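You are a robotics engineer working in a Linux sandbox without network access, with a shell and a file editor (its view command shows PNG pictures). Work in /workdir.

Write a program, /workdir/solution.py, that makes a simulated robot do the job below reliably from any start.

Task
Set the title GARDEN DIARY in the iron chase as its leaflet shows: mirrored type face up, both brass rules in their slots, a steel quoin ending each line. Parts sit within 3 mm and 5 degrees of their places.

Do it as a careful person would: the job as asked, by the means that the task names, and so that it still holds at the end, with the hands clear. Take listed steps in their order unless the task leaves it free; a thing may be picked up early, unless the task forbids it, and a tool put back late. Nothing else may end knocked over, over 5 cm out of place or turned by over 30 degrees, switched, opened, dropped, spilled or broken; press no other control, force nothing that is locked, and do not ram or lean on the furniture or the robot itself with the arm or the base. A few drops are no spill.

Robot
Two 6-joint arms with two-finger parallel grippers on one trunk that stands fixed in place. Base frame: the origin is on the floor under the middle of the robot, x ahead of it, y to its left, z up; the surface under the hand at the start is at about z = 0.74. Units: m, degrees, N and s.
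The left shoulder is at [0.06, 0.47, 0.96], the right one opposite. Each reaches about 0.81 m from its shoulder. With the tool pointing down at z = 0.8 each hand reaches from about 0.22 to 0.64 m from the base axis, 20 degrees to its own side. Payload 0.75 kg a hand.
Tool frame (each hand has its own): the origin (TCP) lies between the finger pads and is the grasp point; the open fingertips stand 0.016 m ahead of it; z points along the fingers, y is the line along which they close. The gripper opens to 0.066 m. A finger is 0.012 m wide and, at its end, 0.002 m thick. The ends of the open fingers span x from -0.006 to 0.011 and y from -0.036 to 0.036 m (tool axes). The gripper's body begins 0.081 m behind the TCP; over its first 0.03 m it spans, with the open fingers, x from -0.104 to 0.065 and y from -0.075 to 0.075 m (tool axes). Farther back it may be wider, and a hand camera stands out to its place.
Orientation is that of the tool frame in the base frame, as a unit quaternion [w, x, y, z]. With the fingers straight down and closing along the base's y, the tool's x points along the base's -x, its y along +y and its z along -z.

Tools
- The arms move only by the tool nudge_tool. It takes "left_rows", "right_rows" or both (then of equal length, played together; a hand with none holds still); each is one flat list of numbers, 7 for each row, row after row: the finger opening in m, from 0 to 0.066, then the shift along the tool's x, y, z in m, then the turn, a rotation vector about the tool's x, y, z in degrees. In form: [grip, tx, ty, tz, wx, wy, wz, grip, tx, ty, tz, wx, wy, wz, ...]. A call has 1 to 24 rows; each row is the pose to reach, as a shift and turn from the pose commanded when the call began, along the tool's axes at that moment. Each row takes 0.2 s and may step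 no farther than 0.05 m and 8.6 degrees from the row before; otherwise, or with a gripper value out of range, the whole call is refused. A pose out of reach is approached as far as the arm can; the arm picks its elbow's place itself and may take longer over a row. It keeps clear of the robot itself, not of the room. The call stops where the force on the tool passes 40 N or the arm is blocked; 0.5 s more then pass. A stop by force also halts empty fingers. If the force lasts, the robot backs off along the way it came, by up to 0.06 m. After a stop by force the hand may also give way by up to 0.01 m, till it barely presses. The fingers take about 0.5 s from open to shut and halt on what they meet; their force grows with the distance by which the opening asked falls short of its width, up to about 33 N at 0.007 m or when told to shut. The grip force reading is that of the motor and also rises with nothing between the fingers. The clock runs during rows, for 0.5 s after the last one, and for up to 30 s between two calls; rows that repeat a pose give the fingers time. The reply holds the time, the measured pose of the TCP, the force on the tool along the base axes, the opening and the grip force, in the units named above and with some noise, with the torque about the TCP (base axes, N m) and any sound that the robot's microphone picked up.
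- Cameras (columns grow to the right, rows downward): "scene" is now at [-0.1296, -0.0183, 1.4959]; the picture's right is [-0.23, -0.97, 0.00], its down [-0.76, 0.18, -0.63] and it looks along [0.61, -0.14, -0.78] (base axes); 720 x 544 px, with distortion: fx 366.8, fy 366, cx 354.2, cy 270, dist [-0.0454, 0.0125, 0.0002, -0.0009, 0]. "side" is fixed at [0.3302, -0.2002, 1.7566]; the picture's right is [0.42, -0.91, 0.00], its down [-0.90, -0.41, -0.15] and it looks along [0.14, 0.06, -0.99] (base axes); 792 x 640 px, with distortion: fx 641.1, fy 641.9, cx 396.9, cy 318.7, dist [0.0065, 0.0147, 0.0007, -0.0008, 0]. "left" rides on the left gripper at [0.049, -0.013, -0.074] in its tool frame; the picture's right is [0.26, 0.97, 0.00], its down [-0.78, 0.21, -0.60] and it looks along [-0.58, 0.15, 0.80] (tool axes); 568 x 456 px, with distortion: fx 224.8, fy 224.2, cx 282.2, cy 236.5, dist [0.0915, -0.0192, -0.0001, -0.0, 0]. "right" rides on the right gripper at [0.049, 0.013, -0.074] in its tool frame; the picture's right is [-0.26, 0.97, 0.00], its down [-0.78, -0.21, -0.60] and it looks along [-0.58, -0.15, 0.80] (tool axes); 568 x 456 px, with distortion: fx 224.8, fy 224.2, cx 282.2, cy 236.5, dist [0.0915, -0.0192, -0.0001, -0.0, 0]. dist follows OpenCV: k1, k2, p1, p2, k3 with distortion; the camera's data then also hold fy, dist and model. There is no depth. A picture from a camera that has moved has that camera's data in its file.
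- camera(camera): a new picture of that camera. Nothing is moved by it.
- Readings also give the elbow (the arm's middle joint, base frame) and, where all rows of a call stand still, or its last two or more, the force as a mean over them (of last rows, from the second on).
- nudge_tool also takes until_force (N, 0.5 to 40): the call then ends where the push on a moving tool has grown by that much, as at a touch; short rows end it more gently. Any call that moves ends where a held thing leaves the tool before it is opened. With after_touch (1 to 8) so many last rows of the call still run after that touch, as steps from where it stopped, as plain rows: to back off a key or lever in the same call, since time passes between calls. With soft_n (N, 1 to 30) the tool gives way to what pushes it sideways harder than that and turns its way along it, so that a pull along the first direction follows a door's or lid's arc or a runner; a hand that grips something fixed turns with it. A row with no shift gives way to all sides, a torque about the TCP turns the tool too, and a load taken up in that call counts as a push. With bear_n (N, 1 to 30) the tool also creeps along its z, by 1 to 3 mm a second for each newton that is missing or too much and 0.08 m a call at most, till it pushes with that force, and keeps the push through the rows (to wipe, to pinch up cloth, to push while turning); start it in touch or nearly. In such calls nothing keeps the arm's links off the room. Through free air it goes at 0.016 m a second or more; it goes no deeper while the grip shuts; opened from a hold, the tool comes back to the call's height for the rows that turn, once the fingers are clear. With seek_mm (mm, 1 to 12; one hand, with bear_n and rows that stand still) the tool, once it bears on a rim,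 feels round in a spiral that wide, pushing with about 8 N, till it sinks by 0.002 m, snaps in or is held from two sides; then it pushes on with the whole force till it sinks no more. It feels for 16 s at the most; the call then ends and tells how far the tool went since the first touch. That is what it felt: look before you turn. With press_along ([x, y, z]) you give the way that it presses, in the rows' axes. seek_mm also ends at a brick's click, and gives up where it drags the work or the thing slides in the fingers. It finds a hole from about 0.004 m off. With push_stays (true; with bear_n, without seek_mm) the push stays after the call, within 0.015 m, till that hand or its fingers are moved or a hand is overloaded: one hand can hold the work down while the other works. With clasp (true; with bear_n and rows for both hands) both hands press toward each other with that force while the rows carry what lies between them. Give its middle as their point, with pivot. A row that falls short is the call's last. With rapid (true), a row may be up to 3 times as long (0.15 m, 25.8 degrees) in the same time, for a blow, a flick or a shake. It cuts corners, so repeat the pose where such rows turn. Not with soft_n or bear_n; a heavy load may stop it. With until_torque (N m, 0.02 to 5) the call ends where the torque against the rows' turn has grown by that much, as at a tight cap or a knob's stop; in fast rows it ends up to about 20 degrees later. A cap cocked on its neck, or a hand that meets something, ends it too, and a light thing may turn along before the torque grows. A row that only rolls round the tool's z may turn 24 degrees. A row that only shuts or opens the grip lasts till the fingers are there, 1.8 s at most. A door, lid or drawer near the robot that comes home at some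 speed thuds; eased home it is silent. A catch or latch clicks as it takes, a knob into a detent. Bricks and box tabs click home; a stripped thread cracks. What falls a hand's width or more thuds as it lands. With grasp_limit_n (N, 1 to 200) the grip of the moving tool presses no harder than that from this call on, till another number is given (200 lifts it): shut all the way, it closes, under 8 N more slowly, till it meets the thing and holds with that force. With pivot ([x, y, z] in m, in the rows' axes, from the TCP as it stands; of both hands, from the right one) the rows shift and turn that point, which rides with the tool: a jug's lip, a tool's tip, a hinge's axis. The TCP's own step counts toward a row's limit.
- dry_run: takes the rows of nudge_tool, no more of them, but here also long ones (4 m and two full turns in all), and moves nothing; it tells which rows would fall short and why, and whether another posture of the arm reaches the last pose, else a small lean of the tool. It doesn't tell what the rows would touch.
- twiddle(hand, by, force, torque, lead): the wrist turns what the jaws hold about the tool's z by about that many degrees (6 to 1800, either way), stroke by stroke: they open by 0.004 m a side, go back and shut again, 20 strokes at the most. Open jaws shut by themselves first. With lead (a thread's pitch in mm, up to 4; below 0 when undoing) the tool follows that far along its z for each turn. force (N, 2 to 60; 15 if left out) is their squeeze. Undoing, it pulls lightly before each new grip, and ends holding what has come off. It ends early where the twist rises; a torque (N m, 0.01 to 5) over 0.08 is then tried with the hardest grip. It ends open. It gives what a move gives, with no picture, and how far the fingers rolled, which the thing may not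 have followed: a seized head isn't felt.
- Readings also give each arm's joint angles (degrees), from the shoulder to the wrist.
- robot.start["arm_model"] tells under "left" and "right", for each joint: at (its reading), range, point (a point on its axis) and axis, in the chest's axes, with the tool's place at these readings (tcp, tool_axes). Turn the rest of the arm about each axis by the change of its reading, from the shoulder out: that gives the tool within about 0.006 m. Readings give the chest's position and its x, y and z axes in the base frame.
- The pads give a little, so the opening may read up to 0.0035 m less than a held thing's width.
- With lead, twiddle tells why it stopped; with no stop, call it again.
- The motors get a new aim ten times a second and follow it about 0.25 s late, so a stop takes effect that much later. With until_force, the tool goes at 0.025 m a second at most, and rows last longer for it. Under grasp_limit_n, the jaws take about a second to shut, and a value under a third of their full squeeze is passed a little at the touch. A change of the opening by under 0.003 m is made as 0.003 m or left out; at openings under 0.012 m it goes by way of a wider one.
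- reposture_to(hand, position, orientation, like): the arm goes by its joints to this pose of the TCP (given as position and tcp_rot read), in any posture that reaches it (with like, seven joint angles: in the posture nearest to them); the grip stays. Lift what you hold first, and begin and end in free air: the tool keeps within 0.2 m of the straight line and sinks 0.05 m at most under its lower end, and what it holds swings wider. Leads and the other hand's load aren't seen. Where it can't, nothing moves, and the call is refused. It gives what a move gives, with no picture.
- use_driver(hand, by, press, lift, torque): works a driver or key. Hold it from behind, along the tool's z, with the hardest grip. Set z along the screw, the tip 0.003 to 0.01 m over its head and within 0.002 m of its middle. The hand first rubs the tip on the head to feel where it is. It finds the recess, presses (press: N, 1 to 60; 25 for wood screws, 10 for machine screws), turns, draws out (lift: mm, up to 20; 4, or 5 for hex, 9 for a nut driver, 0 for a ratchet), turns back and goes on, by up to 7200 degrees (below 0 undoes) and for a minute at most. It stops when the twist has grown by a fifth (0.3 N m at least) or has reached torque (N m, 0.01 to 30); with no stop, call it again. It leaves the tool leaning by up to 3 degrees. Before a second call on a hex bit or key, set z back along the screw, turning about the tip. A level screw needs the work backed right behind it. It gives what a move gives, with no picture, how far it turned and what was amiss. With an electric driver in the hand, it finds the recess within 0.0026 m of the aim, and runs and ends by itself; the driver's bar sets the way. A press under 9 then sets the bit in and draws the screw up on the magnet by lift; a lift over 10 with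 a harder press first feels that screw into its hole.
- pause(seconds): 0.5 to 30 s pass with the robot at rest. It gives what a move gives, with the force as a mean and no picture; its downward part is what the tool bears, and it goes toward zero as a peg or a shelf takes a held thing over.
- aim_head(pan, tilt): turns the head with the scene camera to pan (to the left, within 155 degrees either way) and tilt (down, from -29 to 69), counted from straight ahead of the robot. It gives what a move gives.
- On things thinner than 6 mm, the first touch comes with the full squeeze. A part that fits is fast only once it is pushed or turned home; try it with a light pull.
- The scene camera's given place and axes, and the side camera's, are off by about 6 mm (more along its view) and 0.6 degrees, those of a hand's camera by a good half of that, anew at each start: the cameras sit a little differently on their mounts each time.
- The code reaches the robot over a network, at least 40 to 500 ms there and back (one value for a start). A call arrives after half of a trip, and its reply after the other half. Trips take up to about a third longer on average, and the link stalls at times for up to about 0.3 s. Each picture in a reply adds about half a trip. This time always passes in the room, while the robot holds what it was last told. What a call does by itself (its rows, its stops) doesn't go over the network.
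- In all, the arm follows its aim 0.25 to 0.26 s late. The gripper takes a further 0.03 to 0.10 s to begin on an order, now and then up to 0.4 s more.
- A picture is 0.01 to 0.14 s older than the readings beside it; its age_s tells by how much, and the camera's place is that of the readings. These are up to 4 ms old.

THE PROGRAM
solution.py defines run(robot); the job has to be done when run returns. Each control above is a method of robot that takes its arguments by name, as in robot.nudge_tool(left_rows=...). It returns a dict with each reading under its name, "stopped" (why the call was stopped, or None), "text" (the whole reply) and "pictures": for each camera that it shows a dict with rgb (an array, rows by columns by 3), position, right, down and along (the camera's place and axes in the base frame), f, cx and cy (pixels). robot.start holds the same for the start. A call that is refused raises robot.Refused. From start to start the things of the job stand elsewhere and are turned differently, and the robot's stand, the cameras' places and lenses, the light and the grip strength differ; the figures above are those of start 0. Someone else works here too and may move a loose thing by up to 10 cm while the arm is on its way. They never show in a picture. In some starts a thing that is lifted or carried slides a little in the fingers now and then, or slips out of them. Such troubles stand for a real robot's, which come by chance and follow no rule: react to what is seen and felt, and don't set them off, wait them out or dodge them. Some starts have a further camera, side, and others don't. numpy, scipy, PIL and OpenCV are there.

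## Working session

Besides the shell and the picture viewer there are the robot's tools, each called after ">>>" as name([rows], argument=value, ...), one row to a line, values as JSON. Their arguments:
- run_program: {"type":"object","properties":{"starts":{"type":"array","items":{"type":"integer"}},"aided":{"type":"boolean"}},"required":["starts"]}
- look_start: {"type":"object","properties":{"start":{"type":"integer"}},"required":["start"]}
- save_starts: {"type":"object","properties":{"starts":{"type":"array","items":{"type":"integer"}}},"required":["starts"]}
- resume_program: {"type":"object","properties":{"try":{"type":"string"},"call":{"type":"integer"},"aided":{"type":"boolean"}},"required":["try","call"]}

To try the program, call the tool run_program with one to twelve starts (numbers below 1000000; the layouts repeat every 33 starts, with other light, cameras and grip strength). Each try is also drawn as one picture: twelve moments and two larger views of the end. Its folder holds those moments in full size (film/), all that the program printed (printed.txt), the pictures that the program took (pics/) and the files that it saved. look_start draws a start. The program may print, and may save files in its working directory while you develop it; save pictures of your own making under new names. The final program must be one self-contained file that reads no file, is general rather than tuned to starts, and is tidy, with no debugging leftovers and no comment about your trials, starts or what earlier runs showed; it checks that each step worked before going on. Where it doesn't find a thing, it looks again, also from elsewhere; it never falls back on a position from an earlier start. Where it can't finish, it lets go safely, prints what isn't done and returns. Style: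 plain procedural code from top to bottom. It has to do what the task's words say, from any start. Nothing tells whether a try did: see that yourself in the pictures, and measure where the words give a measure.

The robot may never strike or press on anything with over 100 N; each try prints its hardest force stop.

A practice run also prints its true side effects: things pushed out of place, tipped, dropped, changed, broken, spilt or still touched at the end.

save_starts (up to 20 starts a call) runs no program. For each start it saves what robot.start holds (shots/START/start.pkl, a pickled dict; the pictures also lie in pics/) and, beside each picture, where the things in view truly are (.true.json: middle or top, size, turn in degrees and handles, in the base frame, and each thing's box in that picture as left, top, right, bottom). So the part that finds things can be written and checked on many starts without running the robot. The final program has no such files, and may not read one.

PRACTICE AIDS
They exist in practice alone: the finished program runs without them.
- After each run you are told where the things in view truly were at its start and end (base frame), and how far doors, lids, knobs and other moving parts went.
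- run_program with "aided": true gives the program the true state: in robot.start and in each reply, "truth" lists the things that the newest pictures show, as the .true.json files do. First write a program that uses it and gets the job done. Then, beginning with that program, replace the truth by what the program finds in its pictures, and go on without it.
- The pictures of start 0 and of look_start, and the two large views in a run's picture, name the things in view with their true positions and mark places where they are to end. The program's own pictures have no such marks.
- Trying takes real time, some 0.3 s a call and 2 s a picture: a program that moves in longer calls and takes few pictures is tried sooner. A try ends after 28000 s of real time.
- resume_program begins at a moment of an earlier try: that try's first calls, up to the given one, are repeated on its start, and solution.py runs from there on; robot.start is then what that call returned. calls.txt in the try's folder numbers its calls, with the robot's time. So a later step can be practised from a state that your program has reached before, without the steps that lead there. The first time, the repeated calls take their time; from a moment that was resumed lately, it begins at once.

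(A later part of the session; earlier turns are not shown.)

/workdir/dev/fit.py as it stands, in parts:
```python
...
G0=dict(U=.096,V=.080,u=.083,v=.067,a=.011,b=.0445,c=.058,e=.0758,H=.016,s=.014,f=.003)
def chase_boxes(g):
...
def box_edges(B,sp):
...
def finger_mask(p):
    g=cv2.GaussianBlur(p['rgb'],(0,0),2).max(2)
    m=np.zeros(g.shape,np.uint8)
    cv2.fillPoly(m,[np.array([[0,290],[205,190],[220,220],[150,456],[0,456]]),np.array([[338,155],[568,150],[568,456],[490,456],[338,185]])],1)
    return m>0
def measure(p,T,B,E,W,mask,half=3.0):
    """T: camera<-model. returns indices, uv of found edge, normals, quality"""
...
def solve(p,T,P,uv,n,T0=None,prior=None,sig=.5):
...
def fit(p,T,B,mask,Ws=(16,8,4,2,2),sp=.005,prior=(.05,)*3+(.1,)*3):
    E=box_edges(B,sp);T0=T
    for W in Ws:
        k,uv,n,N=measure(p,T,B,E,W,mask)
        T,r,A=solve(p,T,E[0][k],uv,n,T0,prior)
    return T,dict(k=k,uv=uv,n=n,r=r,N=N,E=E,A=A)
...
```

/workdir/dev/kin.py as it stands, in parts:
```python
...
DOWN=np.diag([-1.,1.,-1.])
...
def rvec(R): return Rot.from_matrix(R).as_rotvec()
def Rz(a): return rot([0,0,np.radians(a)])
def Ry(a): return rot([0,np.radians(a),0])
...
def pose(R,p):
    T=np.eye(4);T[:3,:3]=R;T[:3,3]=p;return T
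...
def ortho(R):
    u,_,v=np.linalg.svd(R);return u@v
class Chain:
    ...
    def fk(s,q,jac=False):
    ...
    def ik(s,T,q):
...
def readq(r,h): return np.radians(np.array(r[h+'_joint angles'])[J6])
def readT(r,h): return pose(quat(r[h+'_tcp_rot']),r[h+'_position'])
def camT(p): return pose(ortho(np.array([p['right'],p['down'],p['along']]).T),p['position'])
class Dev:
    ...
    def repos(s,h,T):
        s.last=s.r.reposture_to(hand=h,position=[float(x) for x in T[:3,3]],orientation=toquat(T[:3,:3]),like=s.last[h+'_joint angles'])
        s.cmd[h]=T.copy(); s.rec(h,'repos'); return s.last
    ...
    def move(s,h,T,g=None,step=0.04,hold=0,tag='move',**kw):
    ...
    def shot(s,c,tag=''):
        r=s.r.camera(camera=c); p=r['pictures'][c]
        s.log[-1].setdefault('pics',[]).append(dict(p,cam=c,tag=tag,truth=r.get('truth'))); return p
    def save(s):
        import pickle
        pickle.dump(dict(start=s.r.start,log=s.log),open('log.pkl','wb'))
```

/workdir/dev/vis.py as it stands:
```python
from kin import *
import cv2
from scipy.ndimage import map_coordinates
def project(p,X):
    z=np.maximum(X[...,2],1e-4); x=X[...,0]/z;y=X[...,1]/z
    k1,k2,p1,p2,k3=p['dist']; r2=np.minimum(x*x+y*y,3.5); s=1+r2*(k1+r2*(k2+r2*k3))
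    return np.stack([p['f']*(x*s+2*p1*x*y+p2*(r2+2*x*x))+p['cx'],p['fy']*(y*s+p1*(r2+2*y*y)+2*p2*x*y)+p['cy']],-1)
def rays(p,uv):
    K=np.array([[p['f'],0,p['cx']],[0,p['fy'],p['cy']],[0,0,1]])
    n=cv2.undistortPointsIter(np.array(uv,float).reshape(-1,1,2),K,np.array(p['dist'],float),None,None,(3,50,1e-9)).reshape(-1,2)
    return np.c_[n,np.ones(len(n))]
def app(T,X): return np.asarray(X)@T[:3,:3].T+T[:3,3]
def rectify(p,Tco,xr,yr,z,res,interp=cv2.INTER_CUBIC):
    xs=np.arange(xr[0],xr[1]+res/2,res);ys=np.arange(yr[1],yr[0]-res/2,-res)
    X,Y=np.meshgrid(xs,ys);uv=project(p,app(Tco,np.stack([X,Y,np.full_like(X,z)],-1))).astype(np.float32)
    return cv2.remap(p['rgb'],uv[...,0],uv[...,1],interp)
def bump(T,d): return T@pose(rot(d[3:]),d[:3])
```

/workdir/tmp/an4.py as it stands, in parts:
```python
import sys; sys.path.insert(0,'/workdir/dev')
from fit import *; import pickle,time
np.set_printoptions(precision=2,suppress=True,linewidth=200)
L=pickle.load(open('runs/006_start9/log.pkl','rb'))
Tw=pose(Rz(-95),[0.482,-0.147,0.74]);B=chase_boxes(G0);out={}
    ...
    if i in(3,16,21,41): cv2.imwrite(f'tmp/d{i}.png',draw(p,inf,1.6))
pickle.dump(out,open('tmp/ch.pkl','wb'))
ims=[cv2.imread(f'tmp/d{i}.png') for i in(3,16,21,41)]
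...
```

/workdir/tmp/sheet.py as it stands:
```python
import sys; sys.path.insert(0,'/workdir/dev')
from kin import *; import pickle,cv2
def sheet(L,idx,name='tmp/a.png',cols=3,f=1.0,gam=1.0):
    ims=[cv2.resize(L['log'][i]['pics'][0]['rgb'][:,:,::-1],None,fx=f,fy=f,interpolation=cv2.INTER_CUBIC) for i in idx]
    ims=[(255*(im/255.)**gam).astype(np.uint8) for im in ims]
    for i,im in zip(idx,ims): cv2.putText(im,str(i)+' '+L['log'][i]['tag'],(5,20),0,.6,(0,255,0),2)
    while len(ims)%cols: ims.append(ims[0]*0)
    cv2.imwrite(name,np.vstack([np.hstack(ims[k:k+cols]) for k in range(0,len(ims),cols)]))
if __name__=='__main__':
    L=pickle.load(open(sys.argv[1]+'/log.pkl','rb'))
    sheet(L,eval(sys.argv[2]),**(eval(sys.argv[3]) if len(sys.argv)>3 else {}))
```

View /workdir/tmp/a.png

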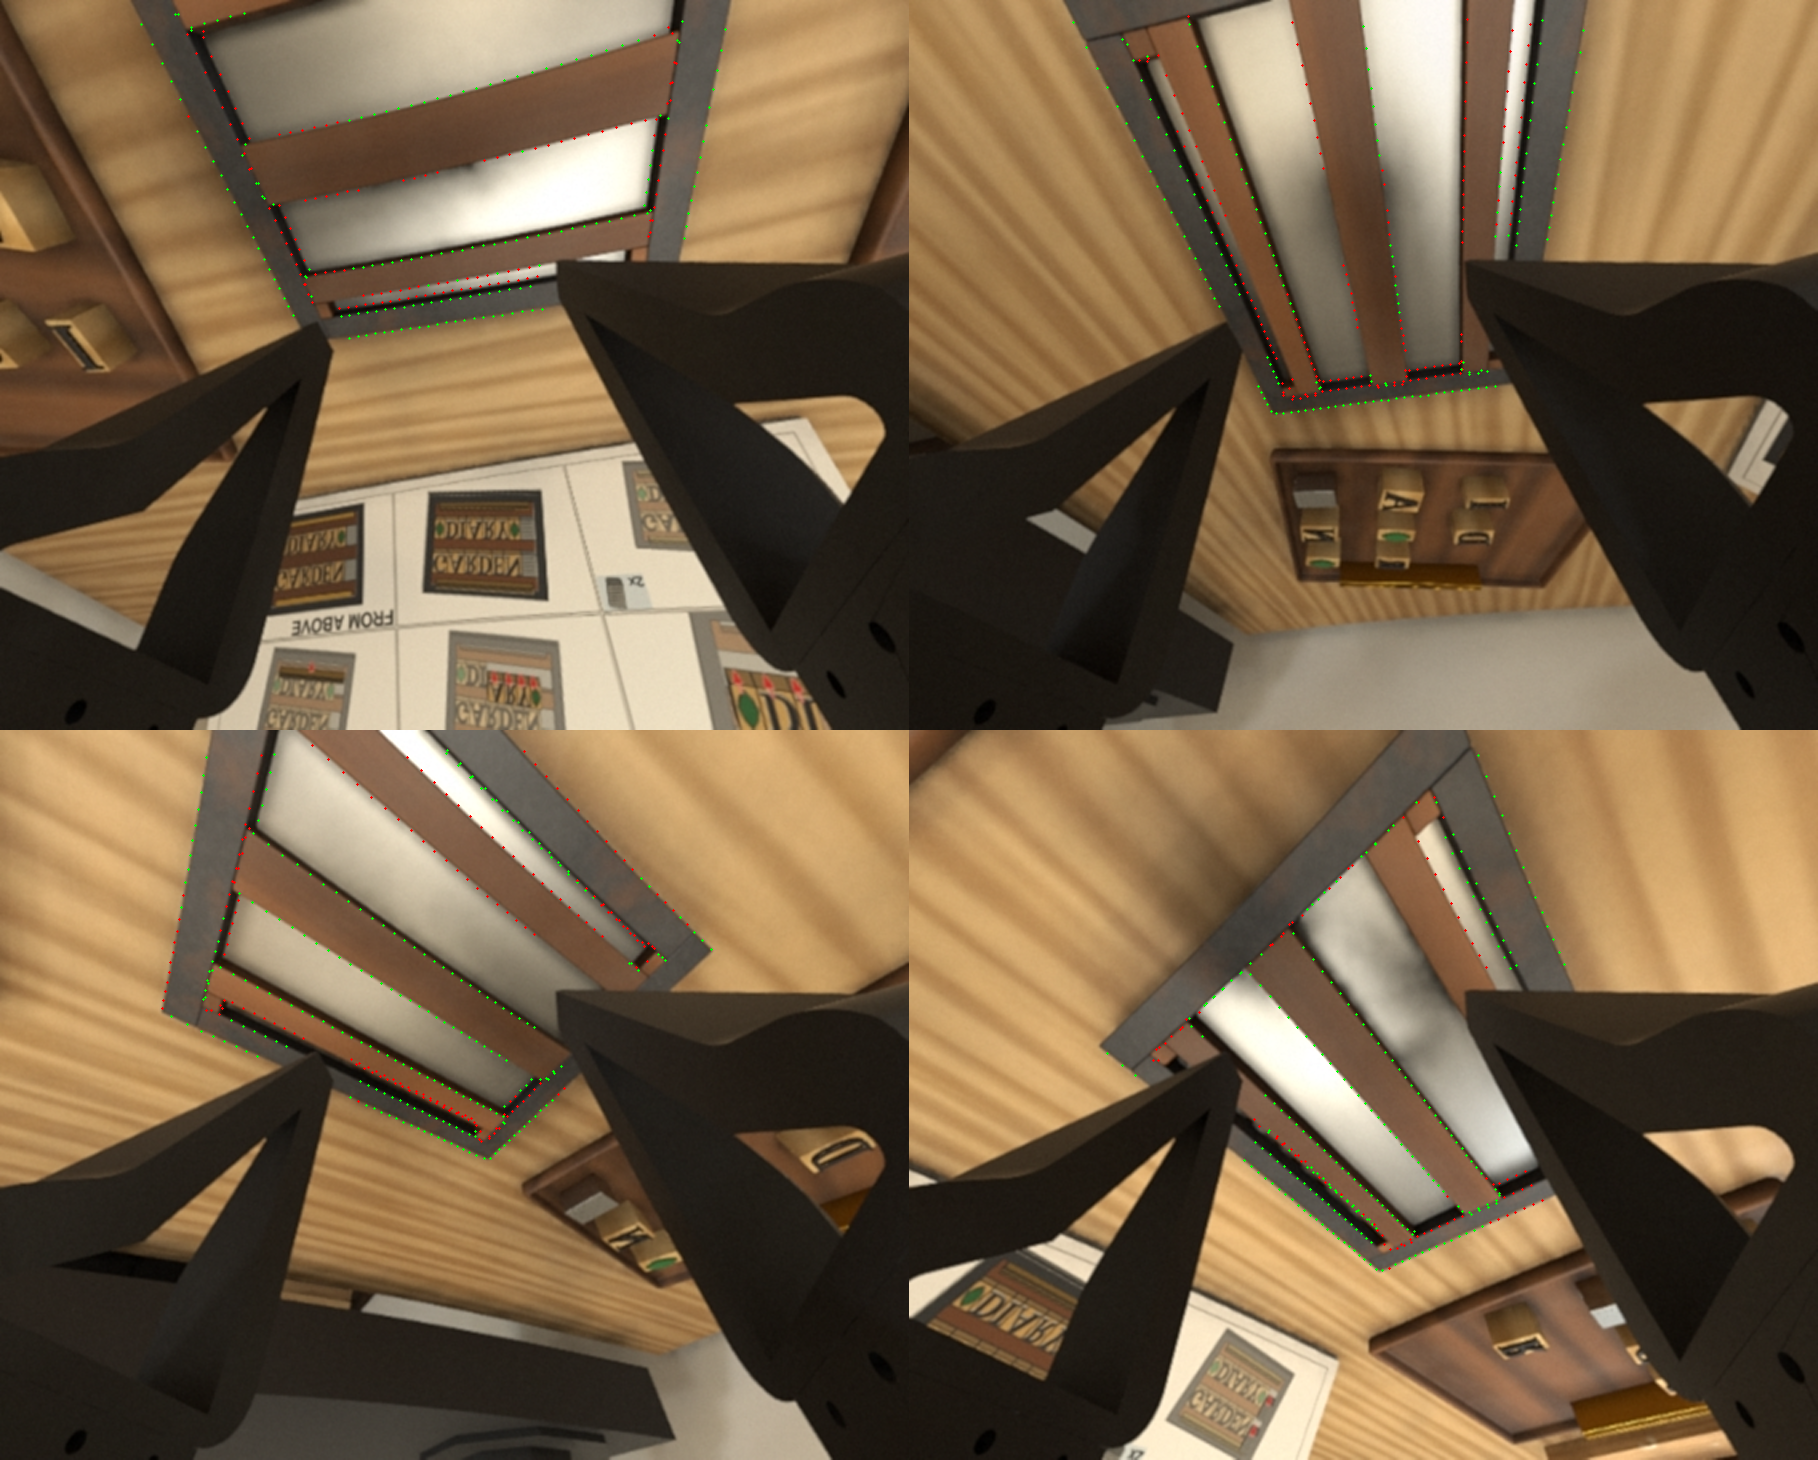

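```bash
cd /workdir; cat > tmp/an5.py <<'E'
import sys; sys.path.insert(0,'/workdir/dev')
from fit import *; import pickle,time,fit as F
np.set_printoptions(precision=2,suppress=True,linewidth=200)
L=pickle.load(open('runs/006_start9/log.pkl','rb'));out=pickle.load(open('tmp/ch.pkl','rb'))
idx=[i for i in out if i not in(35,57)]
Ts={i:out[i][1] for i in idx};g=dict(G0);names=['V','u','v','a','b','c','e','s','f']
def edges_fixed(g,ref):
    # same sample counts as ref
    P=[]
    for b,b0 in zip(chase_boxes(g),chase_boxes(ref)):
        p0=box_edges([b0],.004)[0];P.append(app(b['T'],app(inv(b0['T']),p0)/b0['h']*b['h']))
    return np.vstack(P)
dc=np.zeros(3)
for it in range(8):
    B=chase_boxes(g);E=box_edges(B,.004);dP=[(edges_fixed({**g,k:g[k]+1e-5},g)-E[0])/1e-5 for k in names]
    A=np.zeros((len(names)+3,)*2);b=np.zeros(len(names)+3);allr=[]
    for i in idx:
        p=dict(L['log'][i]['pics'][0]);p['cx']+=dc[0];p['cy']+=dc[1];p['f']*=1+dc[2];p['fy']*=1+dc[2]
        k,uv,n,N=measure(p,Ts[i],B,E,5 if it<3 else 2,finger_mask(p))
        T,r,_=solve(p,Ts[i],E[0][k],uv,n,sig=1.0 if it<3 else .4);Ts[i]=T
        f=lambda T,P,p=p:((project(p,app(T,P))-uv)*n).sum(1);P=E[0][k]
        Jp=np.stack([(f(bump(T,d),P)-r)/1e-5 for d in np.eye(6)*1e-5],1)
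        Jg=np.stack([(f(T,P+d[k]*1e-5)-r)/1e-5 for d in dP]+[n[:,0],n[:,1],((uv-[p['cx'],p['cy']])*n).sum(1)],1)
        sg=2 if it<3 else .5;w=1/(1+(r/sg)**2);Jp*=w[:,None];Jg*=w[:,None];rr=r*w
        Q,_=np.linalg.qr(Jp);Jg-=Q@(Q.T@Jg);rr=rr-Q@(Q.T@rr);A+=Jg.T@Jg;b+=Jg.T@rr;allr+=list(r)
    if it<5: A[-3:,-3:]+=np.eye(3)*1e15
    d=-np.linalg.solve(A,b)
    for k,x in zip(names,d): g[k]+=x
    dc+=d[-3:]
    print({k:round(float(v*1000),2) for k,v in g.items()},dc*[1,1,100],np.median(np.abs(allr)),len(allr))
    if it==4: pickle.dump((dict(g),dict(Ts)),open('tmp/ch2.pkl','wb'))
E
python3 tmp/an5.py
```

```text
{'U': 96.0, 'V': 79.91, 'u': 82.53, 'v': 66.97, 'a': 11.05, 'b': 44.12, 'c': 58.25, 'e': 75.97, 'H': 16.0, 's': 14.88, 'f': 4.21} [-0.  0.  0.] 0.3566040874875219 20412
{'U': 96.0, 'V': 79.91, 'u': 82.27, 'v': 66.92, 'a': 11.04, 'b': 43.91, 'c': 58.21, 'e': 75.86, 'H': 16.0, 's': 15.36, 'f': 5.14} [-0.  0.  0.] 0.24990309471661365 20369
{'U': 96.0, 'V': 79.9, 'u': 82.13, 'v': 66.85, 'a': 11.04, 'b': 43.81, 'c': 58.16, 'e': 75.74, 'H': 16.0, 's': 15.56, 'f': 5.69} [-0.  0.  0.] 0.22330500039560208 20331
{'U': 96.0, 'V': 79.9, 'u': 82.1, 'v': 66.84, 'a': 11.04, 'b': 43.81, 'c': 58.12, 'e': 75.72, 'H': 16.0, 's': 15.63, 'f': 5.86} [-0.  0.  0.] 0.18492986091290978 19802
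{'U': 96.0, 'V': 79.9, 'u': 82.07, 'v': 66.82, 'a': 11.04, 'b': 43.81, 'c': 58.09, 'e': 75.7, 'H': 16.0, 's': 15.66, 'f': 5.98} [-0.  0.  0.] 0.17415925860352352 19707
{'U': 96.0, 'V': 79.9, 'u': 82.04, 'v': 66.8, 'a': 11.05, 'b': 43.8, 'c': 58.08, 'e': 75.68, 'H': 16.0, 's': 15.68, 'f': 6.03} [-0.14  0.35  0.37] 0.16923355338223434 19645
{'U': 96.0, 'V': 79.89, 'u': 82.03, 'v': 66.78, 'a': 11.05, 'b': 43.8, 'c': 58.07, 'e': 75.68, 'H': 16.0, 's': 15.68, 'f': 6.07} [-0.21  0.63  0.58] 0.16905903676583883 19410
{'U': 96.0, 'V': 79.89, 'u': 82.02, 'v': 66.77, 'a': 11.05, 'b': 43.8, 'c': 58.07, 'e': 75.68, 'H': 16.0, 's': 15.67, 'f': 6.1} [-0.25  0.9   0.78] 0.16963828748800597 19503
```

```bash
cd /workdir
cat > tmp/an6.py <<'E'
import sys; sys.path.insert(0,'/workdir/dev')
from fit import *; import pickle,time
np.set_printoptions(precision=2,suppress=True,linewidth=200)
g,Ts=pickle.load(open('tmp/ch2.pkl','rb'));B=chase_boxes(g)
L=pickle.load(open('runs/006_start9/log.pkl','rb'))
print(L['log'][35]['r']['right_joint angles'],L['log'][35]['r']['right_position'],L['log'][39]['r']['right_joint angles'])
Tw=pose(Rz(-95),[0.482,-0.147,0.74]);data=[]
for i in Ts:
    e=L['log'][i];data.append(dict(run=6,i=i,tag=e['tag'],q=readq(e['r'],'right'),cam=camT(e['pics'][0]),T=Ts[i],cmd=e['cmd'],r=e['r']))
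L=pickle.load(open('runs/005_start9/log.pkl','rb'));D=pose(Rz(0),[-.005,-.003,0])
for i,e in enumerate(L['log']):
    if 'pics' not in e: continue
    p=e['pics'][0];T0=inv(camT(p))@Tw@D
    T,inf=fit(p,T0,B,finger_mask(p),Ws=(16,8,4,2,2));D=inv(Tw)@camT(p)@T
    data.append(dict(run=5,i=i,tag=e['tag'],q=readq(e['r'],'right'),cam=camT(p),T=T,cmd=e['cmd'],r=e['r']))
pickle.dump(data,open('tmp/kd.pkl','wb'))
C=Chain(L['start'],'right')
X0=pose(ortho(np.array([[-0.26,0.97,0],[-0.78,-0.21,-0.6],[-0.58,-0.15,0.8]]).T),[0.049,0.013,-0.074])
Xs=[inv(C.fk(d['q']))@d['cam'] for d in data]
print(np.mean([x[:3,3] for x in Xs],0)*1000,np.std([x[:3,3] for x in Xs],0)*1000,ortho(np.mean([x[:3,:3] for x in Xs],0)).round(4).tolist())
X0=pose(ortho(np.mean([x[:3,:3] for x in Xs],0)),np.mean([x[:3,3] for x in Xs],0))
for d in data:
    if d['run']==5 and (d['i']<62 or d['i']%2):
        q=C.ik(d['cam']@inv(X0),d['q']);qt=C.ik(Tw@inv(d['T'])@inv(X0),q);qc=C.ik(d['cmd'],q)
        print('%8s'%d['tag'],np.degrees(qt-q),np.degrees(q-qc))
E
python3 tmp/an6.py
```

```text
[38.2, 67.5, 0.0, 21.0, 0.1, 90.2, -7.0] [0.5347, -0.0956, 0.8279] [38.6, 57.5, 0.0, 52.4, 1.0, 69.1, -24.9]
[ 49.07  13.04 -74.98] [0.35 0.29 0.66] [[-0.2569, -0.7755, -0.5768], [0.9664, -0.2062, -0.1533], [-0.0, -0.5968, 0.8024]]
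   repos [-0.01  1.94 -3.47 -1.48  3.58  1.2 ] [-0.12  0.25  0.34 -0.01 -0.17  0.19]
    j0 1 [ 0.03  2.24 -4.   -1.62  4.06  1.53] [-0.14  0.26  0.54  0.01 -0.31  0.08]
    j0 2 [ 0.08  2.12 -3.78 -1.64  3.91  1.54] [-0.18  0.27  0.57 -0.01 -0.31  0.1 ]
    j0 3 [ 0.08  2.01 -3.61 -1.66  3.8   1.52] [-0.18  0.3   0.58  0.02 -0.31  0.17]
    j0 2 [ 0.07  2.06 -3.73 -1.64  3.9   1.52] [ 0.17  0.43  0.61  0.   -0.09  0.08]
    j0 1 [ 0.1   2.1  -3.8  -1.67  3.93  1.59] [ 0.19  0.63  0.31 -0.05 -0.04  0.01]
    j0 0 [ 0.09  2.07 -3.73 -1.63  3.8   1.49] [ 0.29  0.71  0.23 -0.06  0.03 -0.01]
   j0 -1 [ 0.03  1.93 -3.43 -1.54  3.5   1.22] [ 0.23  0.78  0.17 -0.07  0.01 -0.12]
   j0 -2 [ 0.06  1.85 -3.26 -1.52  3.24  1.21] [ 0.08  0.75  0.29 -0.1   0.09 -0.08]
   j0 -3 [ 0.08  1.85 -3.3  -1.64  3.25  1.31] [ 0.24  0.77  0.34  0.09  0.05 -0.19]
    j0 0 [-0.01  1.99 -3.55 -1.49  3.64  1.21] [ 0.07  0.81  0.22  0.09 -0.11 -0.14]
    j1 1 [ 0.    2.   -3.6  -1.52  3.71  1.24] [ 0.04  0.49  0.48  0.09  0.04 -0.21]
    j1 2 [-0.02  1.98 -3.57 -1.55  3.7   1.21] [ 0.05  0.38  0.44 -0.18 -0.07 -0.09]
    j1 3 [-0.04  2.   -3.67 -1.58  3.74  1.2 ] [ 0.06  0.46  0.43  0.03 -0.04 -0.17]
    j1 2 [-0.02  2.07 -3.75 -1.51  3.85  1.21] [ 0.03  1.49  0.26  0.1   0.28 -0.31]
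    j1 1 [-0.05  2.06 -3.73 -1.5   3.84  1.19] [ 0.04  2.17  0.23  0.09  0.07 -0.1 ]
    j1 0 [-0.02  2.25 -4.01 -1.52  4.06  1.37] [ 0.03  2.33  0.25 -0.11  0.13 -0.09]
   j1 -1 [ 0.    2.27 -4.14 -1.53  4.23  1.43] [ 0.03  2.27  0.24 -0.12 -0.04 -0.11]
   j1 -2 [-0.01  2.33 -4.14 -1.49  4.18  1.39] [ 0.03  2.46  0.22 -0.12  0.26 -0.11]
   j1 -3 [ 0.04  2.34 -4.1  -1.53  4.08  1.48] [-0.    2.44  0.18 -0.07  0.22 -0.24]
    j1 0 [-0.    1.95 -3.47 -1.54  3.55  1.22] [ 0.01  0.62  0.16 -0.03  0.   -0.25]
    j2 1 [-0.04  1.96 -3.54 -1.49  3.66  1.18] [ 0.02  0.88 -0.26 -0.04 -0.06  0.1 ]
    j2 2 [ 0.01  2.24 -4.   -1.58  4.07  1.49] [ 0.02  0.88 -0.47 -0.03  0.07  0.09]
    j2 3 [ 0.07  2.04 -3.63 -1.64  3.76  1.55] [-0.01  0.91 -0.33 -0.02  0.22  0.04]
    j2 2 [ 0.03  2.11 -3.72 -1.6   3.8   1.46] [ 0.02  0.88  0.27 -0.04  0.3   0.1 ]
    j2 1 [ 0.05  2.18 -3.9  -1.65  3.97  1.56] [0.02 0.92 0.63 0.05 0.18 0.11]
    j2 0 [-0.02  2.23 -3.99 -1.5   4.05  1.36] [ 0.02  0.92  0.67 -0.03  0.2   0.14]
   j2 -1 [ 0.01  2.33 -4.18 -1.51  4.2   1.41] [ 0.01  0.88  0.59 -0.13  0.15  0.18]
   j2 -2 [ 0.01  2.2  -3.98 -1.51  4.02  1.44] [0.03 0.91 0.3  0.17 0.23 0.18]
   j2 -3 [ 0.05  2.3  -4.18 -1.54  4.16  1.44] [ 0.    0.85  0.61  0.16 -0.1  -0.11]
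    j2 0 [-0.    1.92 -3.47 -1.53  3.6   1.24] [ 0.02  0.96 -0.06  0.06 -0.01 -0.05]
    j3 1 [-0.02  1.99 -3.58 -1.5   3.7   1.21] [ 0.03  0.95  0.09 -0.11  0.17  0.1 ]
    j3 2 [ 0.02  2.3  -4.13 -1.59  4.21  1.55] [ 0.01  0.96  0.08 -0.2  -0.06 -0.05]
    j3 3 [ 0.03  2.36 -4.22 -1.67  4.25  1.66] [ 0.03  0.93  0.15 -0.06  0.1  -0.18]
    j3 2 [-0.02  2.32 -4.15 -1.57  4.21  1.5 ] [ 0.04  0.94  0.11  0.28  0.18 -0.13]
    j3 1 [-0.01  2.24 -4.05 -1.56  4.16  1.47] [ 0.03  0.99  0.09  0.11 -0.01  0.03]
    j3 0 [ 0.    1.96 -3.52 -1.52  3.6   1.26] [ 0.03  0.96  0.1   0.17  0.18 -0.11]
   j3 -1 [-0.03  1.96 -3.52 -1.51  3.58  1.18] [ 0.05  0.95  0.14  0.09 -0.06  0.17]
   j3 -2 [ 0.03  1.91 -3.38 -1.56  3.44  1.22] [ 0.02  0.99  0.1   0.24 -0.05 -0.05]
   j3 -3 [ 0.02  1.92 -3.38 -1.57  3.39  1.21] [ 0.03  0.97  0.13  0.36  0.07 -0.01]
    j4 0 [-0.01  1.97 -3.58 -1.49  3.68  1.23] [ 0.03  1.01  0.44  0.06 -0.59 -0.14]
    j5 1 [-0.03  1.96 -3.52 -1.49  3.62  1.17] [ 0.02  1.02  0.4   0.05  0.01 -0.24]
    j5 2 [-0.05  1.95 -3.5  -1.5   3.61  1.15] [ 0.04  1.05  0.32  0.05  0.05 -0.27]
    j5 3 [-0.03  1.94 -3.43 -1.52  3.53  1.19] [ 0.02  1.03  0.31  0.05  0.06 -0.07]
    j5 2 [-0.04  1.91 -3.4  -1.55  3.47  1.17] [ 0.04  1.02  0.4   0.04 -0.02  0.4 ]
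    j5 1 [-0.01  1.91 -3.38 -1.54  3.45  1.18] [ 0.02  1.01  0.38  0.02 -0.03  0.32]
    j5 0 [-0.03  1.96 -3.52 -1.48  3.62  1.17] [ 0.05  1.03  0.33  0.02 -0.01  0.19]
   j5 -1 [ 0.01  1.97 -3.54 -1.51  3.67  1.22] [ 0.02  1.04  0.28  0.03 -0.01  0.34]
   j5 -2 [ 0.02  1.98 -3.6  -1.53  3.71  1.27] [ 0.05  1.04  0.3   0.01 -0.04  0.54]
   j5 -3 [ 0.02  2.01 -3.65 -1.52  3.72  1.28] [ 0.05  1.    0.36  0.   -0.07  0.51]
```

```bash
cd /workdir; cat > tmp/an7.py <<'E'
import sys; sys.path.insert(0,'/workdir/dev')
from fit import *; import pickle,time
from scipy.optimize import least_squares
np.set_printoptions(precision=2,suppress=True,linewidth=200)
L=pickle.load(open('runs/005_start9/log.pkl','rb'));C=Chain(L['start'],'right')
data=[d for d in pickle.load(open('tmp/kd.pkl','rb')) if d['run']==6 or d['i']%6==0]
X0=pose(ortho(np.array([[-0.2569,-0.7755,-0.5768],[0.9664,-0.2062,-0.1533],[-0.0,-0.5968,0.8024]])),[0.04907,0.01304,-0.07498])
for d in data:
    d['qq']=C.ik(d['cam']@inv(X0),d['q'])
    T,J,ax,pt=C.fk(d['qq'],True)
    ms=[(0.8,pt[1]*.3+pt[2]*.7,1),(0.75,pt[2]*.5+pt[4]*.5,2),(0.8,T[:3,3]-.11*T[:3,2]-.01*T[:3,0],5)]
    d['tau']=np.array([sum(np.cross(c-pt[j],[0,0,-9.81*m])@ax[j] for m,c,k in ms if k>=j) for j in range(6)])
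def res(x,use):
    x=x*use;out=[];X=bump(X0,x[12:18]);Tw=bump(pose(Rz(-95),[0.482,-0.147,0.74]),np.r_[x[18:21],0,0,x[21]])
    for d in data:
        T=C.fk(d['qq']+x[:6]+x[6:12]*d['tau']);Tm=Tw@inv(d['T'])@inv(X)
        Rw=T[:3,:3];out.append(np.r_[(Tm[:3,3]-T[:3,3])/.0005,rvec(Tm[:3,:3]@Rw.T)/np.radians(.2)])
    return np.array(out)
sg=np.r_[[.03]*6,[.01]*6,[.003]*3,[.005]*3,.0003,.0003,.0002,.005]
for name,use in[('off+mount',np.r_[[1]*6,[0]*6,[1]*10]),('sag+mount',np.r_[[0]*6,[1]*6,[1]*10]),('all',np.ones(22))]:
    s=least_squares(lambda x:np.r_[res(x,use).ravel(),x/sg],np.zeros(22),x_scale=sg,loss='soft_l1');x=s.x;r=res(x,use)
    print(name,'off',np.degrees(x[:6]),'sag deg/Nm',np.degrees(x[6:12]),'mount',x[12:15]*1000,np.degrees(x[15:18]),'\n rms mm',r[:,:3].std(0)*.5,'deg',r[:,3:].std(0)*.2)
print(np.mean([d['tau'] for d in data],0))
for d,e in list(zip(data,r))[:54:2]: print('%22s'%d['tag'],e[:3]*.5,e[3:]*.2)
E
python3 tmp/an7.py
```

```text
off+mount off [ 0.51  0.41 -0.44 -1.55  2.13  2.44] sag deg/Nm [ 0. -0. -0.  0.  0. -0.] mount [4.03 3.43 1.  ] [ 0.16 -0.1  -0.04] 
 rms mm [0.41 0.44 0.35] deg [0.15 0.22 0.1 ]
sag+mount off [0. 0. 0. 0. 0. 0.] sag deg/Nm [ 0.    0.    0.52 -4.35  0.01 -0.01] mount [ 6.03  6.03 -4.81] [-0.6  -1.48  0.76] 
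 rms mm [0.97 0.83 0.89] deg [0.69 0.61 0.23]
all off [ 0.44  1.14 -0.85 -1.56  2.    2.46] sag deg/Nm [-0.   -0.06  0.09  0.12 -0.33  0.01] mount [ 4.01  4.54 -0.44] [ 0.18 -0.09 -0.04] 
 rms mm [0.41 0.44 0.31] deg [0.15 0.22 0.1 ]
[ 0.    8.44  3.23  0.02  0.01 -0.  ]
     chase 0 0.92 0.03 [-0.32  0.05 -0.18] [0.03 0.14 0.03]
     chase 0 0.81 -0.0 [-0.4  -0.45 -0.13] [ 0.03 -0.31  0.05]
    chase 0 0.86 -0.02 [-0.49 -0.59 -0.19] [ 0.22 -0.31  0.21]
   chase -45 0.86 0.04 [-0.19  0.95  0.32] [-0.27  0.11  0.05]
   chase -45 0.81 0.07 [0.23 0.55 0.07] [-0.32  0.19 -0.07]
   chase -90 0.92 0.03 [-0.37  0.34 -0.15] [ 0.04 -0.04  0.13]
   chase -90 0.81 -0.0 [ 0.21 -0.13 -0.03] [-0.08 -0.04  0.08]
  chase -90 0.86 -0.02 [ 0.01  0.89 -0.13] [-0.3   0.03  0.02]
  chase -135 0.86 0.04 [-0.12 -0.08  0.41] [-0.02  0.01 -0.05]
  chase -135 0.81 0.07 [ 0.25 -0.16 -0.  ] [ 0.14  0.09 -0.17]
   chase -90 0.92 0.03 [-0.31 -0.25  0.07] [ 0.1  -0.04  0.13]
   chase -90 0.81 -0.0 [ 0.18 -0.45  0.01] [ 0.02 -0.04  0.05]
  chase -90 0.86 -0.02 [ 0.25  0.36 -0.2 ] [-0.18  0.02  0.02]
     chase 0 0.86 0.04 [ 0.05  0.53 -0.27] [-0.24  0.21  0.03]
     chase 0 0.81 0.07 [ 0.17 -0.13  0.31] [-0.01  0.17  0.04]
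    chase 45 0.92 0.03 [ 0.38  1.47 -0.08] [-0.33  0.35 -0.02]
    chase 45 0.81 -0.0 [-0.17 -0.1  -0.54] [ 0.05 -0.19  0.02]
    chase 90 0.92 0.03 [-1.06 -1.48 -0.8 ] [-0.24  0.28 -0.19]
    chase 90 0.81 -0.0 [1.55 0.73 1.47] [ 0.12 -0.29  0.04]
   chase 90 0.86 -0.02 [0.22 0.03 0.21] [0.11 0.13 0.04]
   chase 135 0.86 0.04 [ 0.31 -0.16 -0.1 ] [-0.06  0.18  0.04]
   chase 135 0.81 0.07 [ 0.34  0.09 -0.43] [-0.07 -0.09 -0.14]
    chase 90 0.92 0.03 [0.53 0.31 0.03] [0.02 0.47 0.01]
    chase 90 0.81 -0.0 [-0.31  0.19  0.04] [-0.17 -0.15 -0.16]
   chase 90 0.86 -0.02 [-0.17 -0.24  0.29] [0.12 0.1  0.07]
     chase 0 0.86 0.04 [0.08 0.33 0.38] [0.04 0.11 0.04]
     chase 0 0.81 0.07 [-0.   -0.51  0.17] [ 0.42 -0.69  0.35]
```

```bash
cd /workdir
cat >> dev/kin.py <<'E'
OFF9=np.radians([0.51,0.41,-0.44,-1.55,2.13,2.44])
LO=np.radians([-.2,.35,-.5,-.2,-.2,-.25]);HI=np.radians([.2,2.3,.6,.2,.2,.4])
def qnow(D,h): return D.ch[h].ik(readT(D.last,h),readq(D.last,h))
def true(D,h,off=OFF9): return D.ch[h].fk(qnow(D,h)+off)
def goto(D,h,T,off=OFF9,**kw):
    C=D.ch[h];q=qnow(D,h);qt=C.ik(T,q+off)-off;d=qt-q
    e=np.where(d>0,LO,HI);keep=np.abs(d)<np.radians(.08)
    e[keep]=(q-C.ik(D.cmd[h],q))[keep]
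    D.move(h,C.fk(qt-e),**kw);N=true(D,h,off)
    print(kw.get('tag',''),'err mm',((N[:3,3]-T[:3,3])*1000).round(1),'deg',np.degrees(rvec(N[:3,:3]@T[:3,:3].T)).round(1),D.last[h+'_force'],D.last[h+'_finger_gap'],D.last[h+'_gripper_force'])
E
cat > solution.py <<'E'
import sys; sys.path.insert(0,'/workdir/dev')
from kin import *
def run(robot):
    D=Dev(robot); h='right'; C=D.ch[h]
    D.repos('left',pose(DOWN,[0.33,0.25,0.98]))
    D.repos(h,pose(DOWN,[0.45,-0.15,0.93]))
    R=Rz(-95)@DOWN;c=np.array([0.482,-0.147,0])
    goto(D,h,pose(R,c+[0,0,.85]),g=.05);D.shot(h)
    goto(D,h,pose(R,c+[0,0,.79]));goto(D,h,pose(R,c+[0,0,.78]));D.shot(h)
    goto(D,h,pose(R,c+[0,0,.766]),step=.005);D.shot(h)
    D.move(h,D.cmd[h],g=0.0,hold=4);print(D.last['text']);D.shot(h)
    for k in range(1,8):
        goto(D,h,pose(R,c+[-.015*k,-.003*k,.766]),step=.004,tag=f'drag{k}');D.shot(h)
    N=true(D,h);goto(D,h,N)
    D.move(h,D.cmd[h],g=0.04,hold=3);N=true(D,h)
    goto(D,h,pose(R,N[:3,3]+[0,0,.08]));D.shot(h)
    h='right'
    goto(D,h,pose(DOWN,[0.45,-0.25,0.92]),g=.066)
    for p in [(0.66,-0.24,0.87),(0.68,-0.25,0.86),(0.69,-0.265,0.855),(0.695,-0.25,0.85),(0.69,-0.235,0.845),(0.68,-0.21,0.85),(0.66,-0.17,0.95),(0.66,-0.12,0.99),(0.65,-0.08,1.0)]:
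        goto(D,h,pose(Ry(-30)@DOWN,p),tag=f'leaflet {p}'); D.shot(h)
    goto(D,h,pose(DOWN,[0.40,-0.3,0.95]))
    D.save()
E
```

```text
(no output)
```

>>> run_program(starts=[9])

```text
start 9: the program ran to its end; ended at 45 s after 49 calls; force stops 0; side effects: none; picture: runs/007_start9/film.png
truly, at the start (base frame, m): iron chase middle [0.482, -0.147, 0.748], turned -95.0 degrees; letter g type middle [0.477, 0.11, 0.756], turned -97.0 degrees; letter a type middle [0.456, -0.345, 0.756], turned -112.0 degrees; letter r type middle [0.543, 0.054, 0.756], turned -99.0 degrees; letter d type middle [0.506, -0.416, 0.756], turned -101.0 degrees; letter e type middle [0.411, 0.167, 0.756], turned -88.0 degrees; letter n type middle [0.376, -0.378, 0.756], turned -108.0 degrees; leaf ornament middle [0.36, -0.429, 0.756], turned -113.0 degrees; letter d type middle [0.407, 0.059, 0.756], turned -92.0 degrees; letter i type middle [0.521, -0.364, 0.756], turned -102.0 degrees; letter a type middle [0.479, 0.164, 0.756], turned -90.0 degrees; letter r type middle [0.426, -0.449, 0.756], turned -108.0 degrees; letter y type middle [0.409, 0.113, 0.756], turned -92.0 degrees; leaf ornament middle [0.441, -0.397, 0.756], turned -108.0 degrees; brass rule middle [0.432, -0.503, 0.756], turned -16.0 degrees; steel quoin middle [0.475, 0.056, 0.755], turned -96.0 degrees
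truly, at the end (base frame, m): iron chase middle [0.393, -0.177, 0.748], turned -97.0 degrees; letter g type middle [0.477, 0.11, 0.756], turned -97.0 degrees; letter a type middle [0.456, -0.345, 0.756], turned -112.0 degrees; letter r type middle [0.543, 0.054, 0.756], turned -99.0 degrees; letter d type middle [0.506, -0.416, 0.756], turned -101.0 degrees; letter e type middle [0.411, 0.167, 0.756], turned -88.0 degrees; letter n type middle [0.376, -0.378, 0.756], turned -108.0 degrees; leaf ornament middle [0.36, -0.429, 0.756], turned -113.0 degrees; letter d type middle [0.407, 0.059, 0.756], turned -92.0 degrees; letter i type middle [0.521, -0.364, 0.756], turned -102.0 degrees; letter a type middle [0.479, 0.164, 0.756], turned -90.0 degrees; letter r type middle [0.426, -0.449, 0.756], turned -108.0 degrees; letter y type middle [0.409, 0.113, 0.756], turned -92.0 degrees; leaf ornament middle [0.441, -0.397, 0.756], turned -108.0 degrees; brass rule middle [0.432, -0.503, 0.756], turned -16.0 degrees; steel quoin middle [0.475, 0.056, 0.755], turned -96.0 degrees
 0.11, 0.04]
left_finger_gap: 0.0661
left_gripper_force: 0.1
left_joint angles: [39.3, 1.0, 0.0, 106.0, 0.0, 74.4, 39.0]
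left_elbow: [0.1101, 0.429, 1.2591]
right_position: [0.4822, -0.1417, 0.7655]
right_tcp_rot: [-0.012, 0.73, 0.683, 0.013]
right_force: [-10.8, -7.0, 4.2]
right_mean force: [-9.96, -6.86, 3.78]
right_wrist_torque: [0.05, -0.39, -0.04]
right_finger_gap: 0.0217
right_gripper_force: 33.9
right_joint angles: [37.3, 49.6, 0.0, 69.1, 1.8, 60.0, 130.2]
right_elbow: [0.272, -0.3079, 1.109]
right joints allow a turn about the tool's z of: [40.0, -300.0]
chest position: [-0.0003, -0.0, 0.9599]
chest axes: [[1.0, 0.0, 0.0002], [0.0, 1.0, 0.0001], [-0.0002, -0.0001, 1.0]]
head pan, tilt: [-9.5, 49.7]
drag1 err mm [ 2.6 -1.6 -2.3] deg [ 0.1 -0.3 -0.8] [14.0, 9.8, -7.9] 0.022 33.5
drag2 err mm [ 4.8 -5.3 -1.9] deg [ 0.  -0.4 -1. ] [15.4, 7.8, -7.7] 0.022 33.0
drag3 err mm [ 6.9 -7.9 -1.3] deg [ 0.3 -0.3 -1. ] [13.2, 7.4, -8.9] 0.022 33.5
drag4 err mm [ 8.4 -8.6 -0.9] deg [ 0.2 -0.4 -1.1] [14.2, 6.8, -9.6] 0.022 33.1
drag5 err mm [ 9.7 -9.4 -0.3] deg [ 0.2 -0.6 -1.4] [13.7, 5.3, -9.0] 0.022 32.9
drag6 err mm [10.5 -9.6  0.2] deg [ 0.2 -0.8 -1.5] [13.1, 6.4, -10.9] 0.022 32.9
drag7 err mm [11.5 -9.4  0.6] deg [ 0.3 -0.9 -1.7] [12.9, 5.1, -7.1] 0.022 33.0
 err mm [-1.1 -0.2 -0. ] deg [0.1 0.1 0. ] [12.7, 3.3, -9.7] 0.0217 32.9
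 err mm [ 0.9 -0.2  3.4] deg [ 0.5 -0.4  0.1] [-0.5, 0.4, -4.2] 0.0399 0.1
 err mm [-0.4 -1.7  3.8] deg [-0.2 -0.3 -0. ] [-0.4, 1.6, -4.0] 0.0658 0.0
leaflet (0.66, -0.24, 0.87) err mm [-1.3 -0.1 -0.9] deg [-0.1  0.8 -0.2] [-8.4, -3.4, 0.6] 0.0658 0.1
leaflet (0.68, -0.25, 0.86) err mm [-0.9 -2.1 -1.8] deg [-0.2  0.6 -0.1] [-10.7, -5.4, 0.5] 0.0658 0.1
leaflet (0.69, -0.265, 0.855) err mm [ 1.4 -1.2 -1.2] deg [ 0.   0.1 -0.1] [3.2, 1.3, 1.3] 0.0658 0.0
leaflet (0.695, -0.25, 0.85) err mm [-2.9  0.9 -2.8] deg [-0.1  0.4  0. ] [-11.9, -4.9, 0.8] 0.0658 0.0
leaflet (0.69, -0.235, 0.845) err mm [-1.3  0.7 -3.6] deg [-0.2  0.6  0.1] [-12.3, -3.9, 0.2] 0.0658 0.2
leaflet (0.68, -0.21, 0.85) err mm [-2.7  4.1  0.7] deg [-0.2  0.4  0.4] [9.7, 5.7, -1.6] 0.0658 0.1
leaflet (0.66, -0.17, 0.95) err mm [-2.9  1.9 -7.2] deg [-0.6  0.7  0.5] [-5.8, -4.5, 0.7] 0.0658 0.0
leaflet (0.66, -0.12, 0.99) err mm [-29.5 -13.8  13.8] deg [ 2.7 -2.3  0.9] [-0.6, 0.5, -1.2] 0.0658 0.1
leaflet (0.65, -0.08, 1.0) err mm [-47.9 -27.9 -39.1] deg [-0.5  2.6  1. ] [4.1, 3.5, 0.4] 0.0658 0.1
 err mm [-0.5 -1.3  2.8] deg [ 0.5 -0.8 -0. ] [5.6, 4.0, -0.9] 0.0658 0.2
```

```bash
cd /workdir
python3 - <<'E'
import pickle
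L=pickle.load(open('/workdir/runs/007_start9/log.pkl','rb'))
print([(i,e['tag']) for i,e in enumerate(L['log']) if 'pics' in e])
E
python3 tmp/sheet.py runs/007_start9 "[20,21,22,24,25,26]" "dict(gam=0.8,f=1.15)"
```

```text
[(2, 'move'), (4, 'move'), (5, 'move'), (6, 'move'), (7, 'drag1'), (8, 'drag2'), (9, 'drag3'), (10, 'drag4'), (11, 'drag5'), (12, 'drag6'), (13, 'drag7'), (16, 'move'), (18, 'leaflet (0.66, -0.24, 0.87)'), (19, 'leaflet (0.68, -0.25, 0.86)'), (20, 'leaflet (0.69, -0.265, 0.855)'), (21, 'leaflet (0.695, -0.25, 0.85)'), (22, 'leaflet (0.69, -0.235, 0.845)'), (23, 'leaflet (0.68, -0.21, 0.85)'), (24, 'leaflet (0.66, -0.17, 0.95)'), (25, 'leaflet (0.66, -0.12, 0.99)'), (26, 'leaflet (0.65, -0.08, 1.0)')]
```

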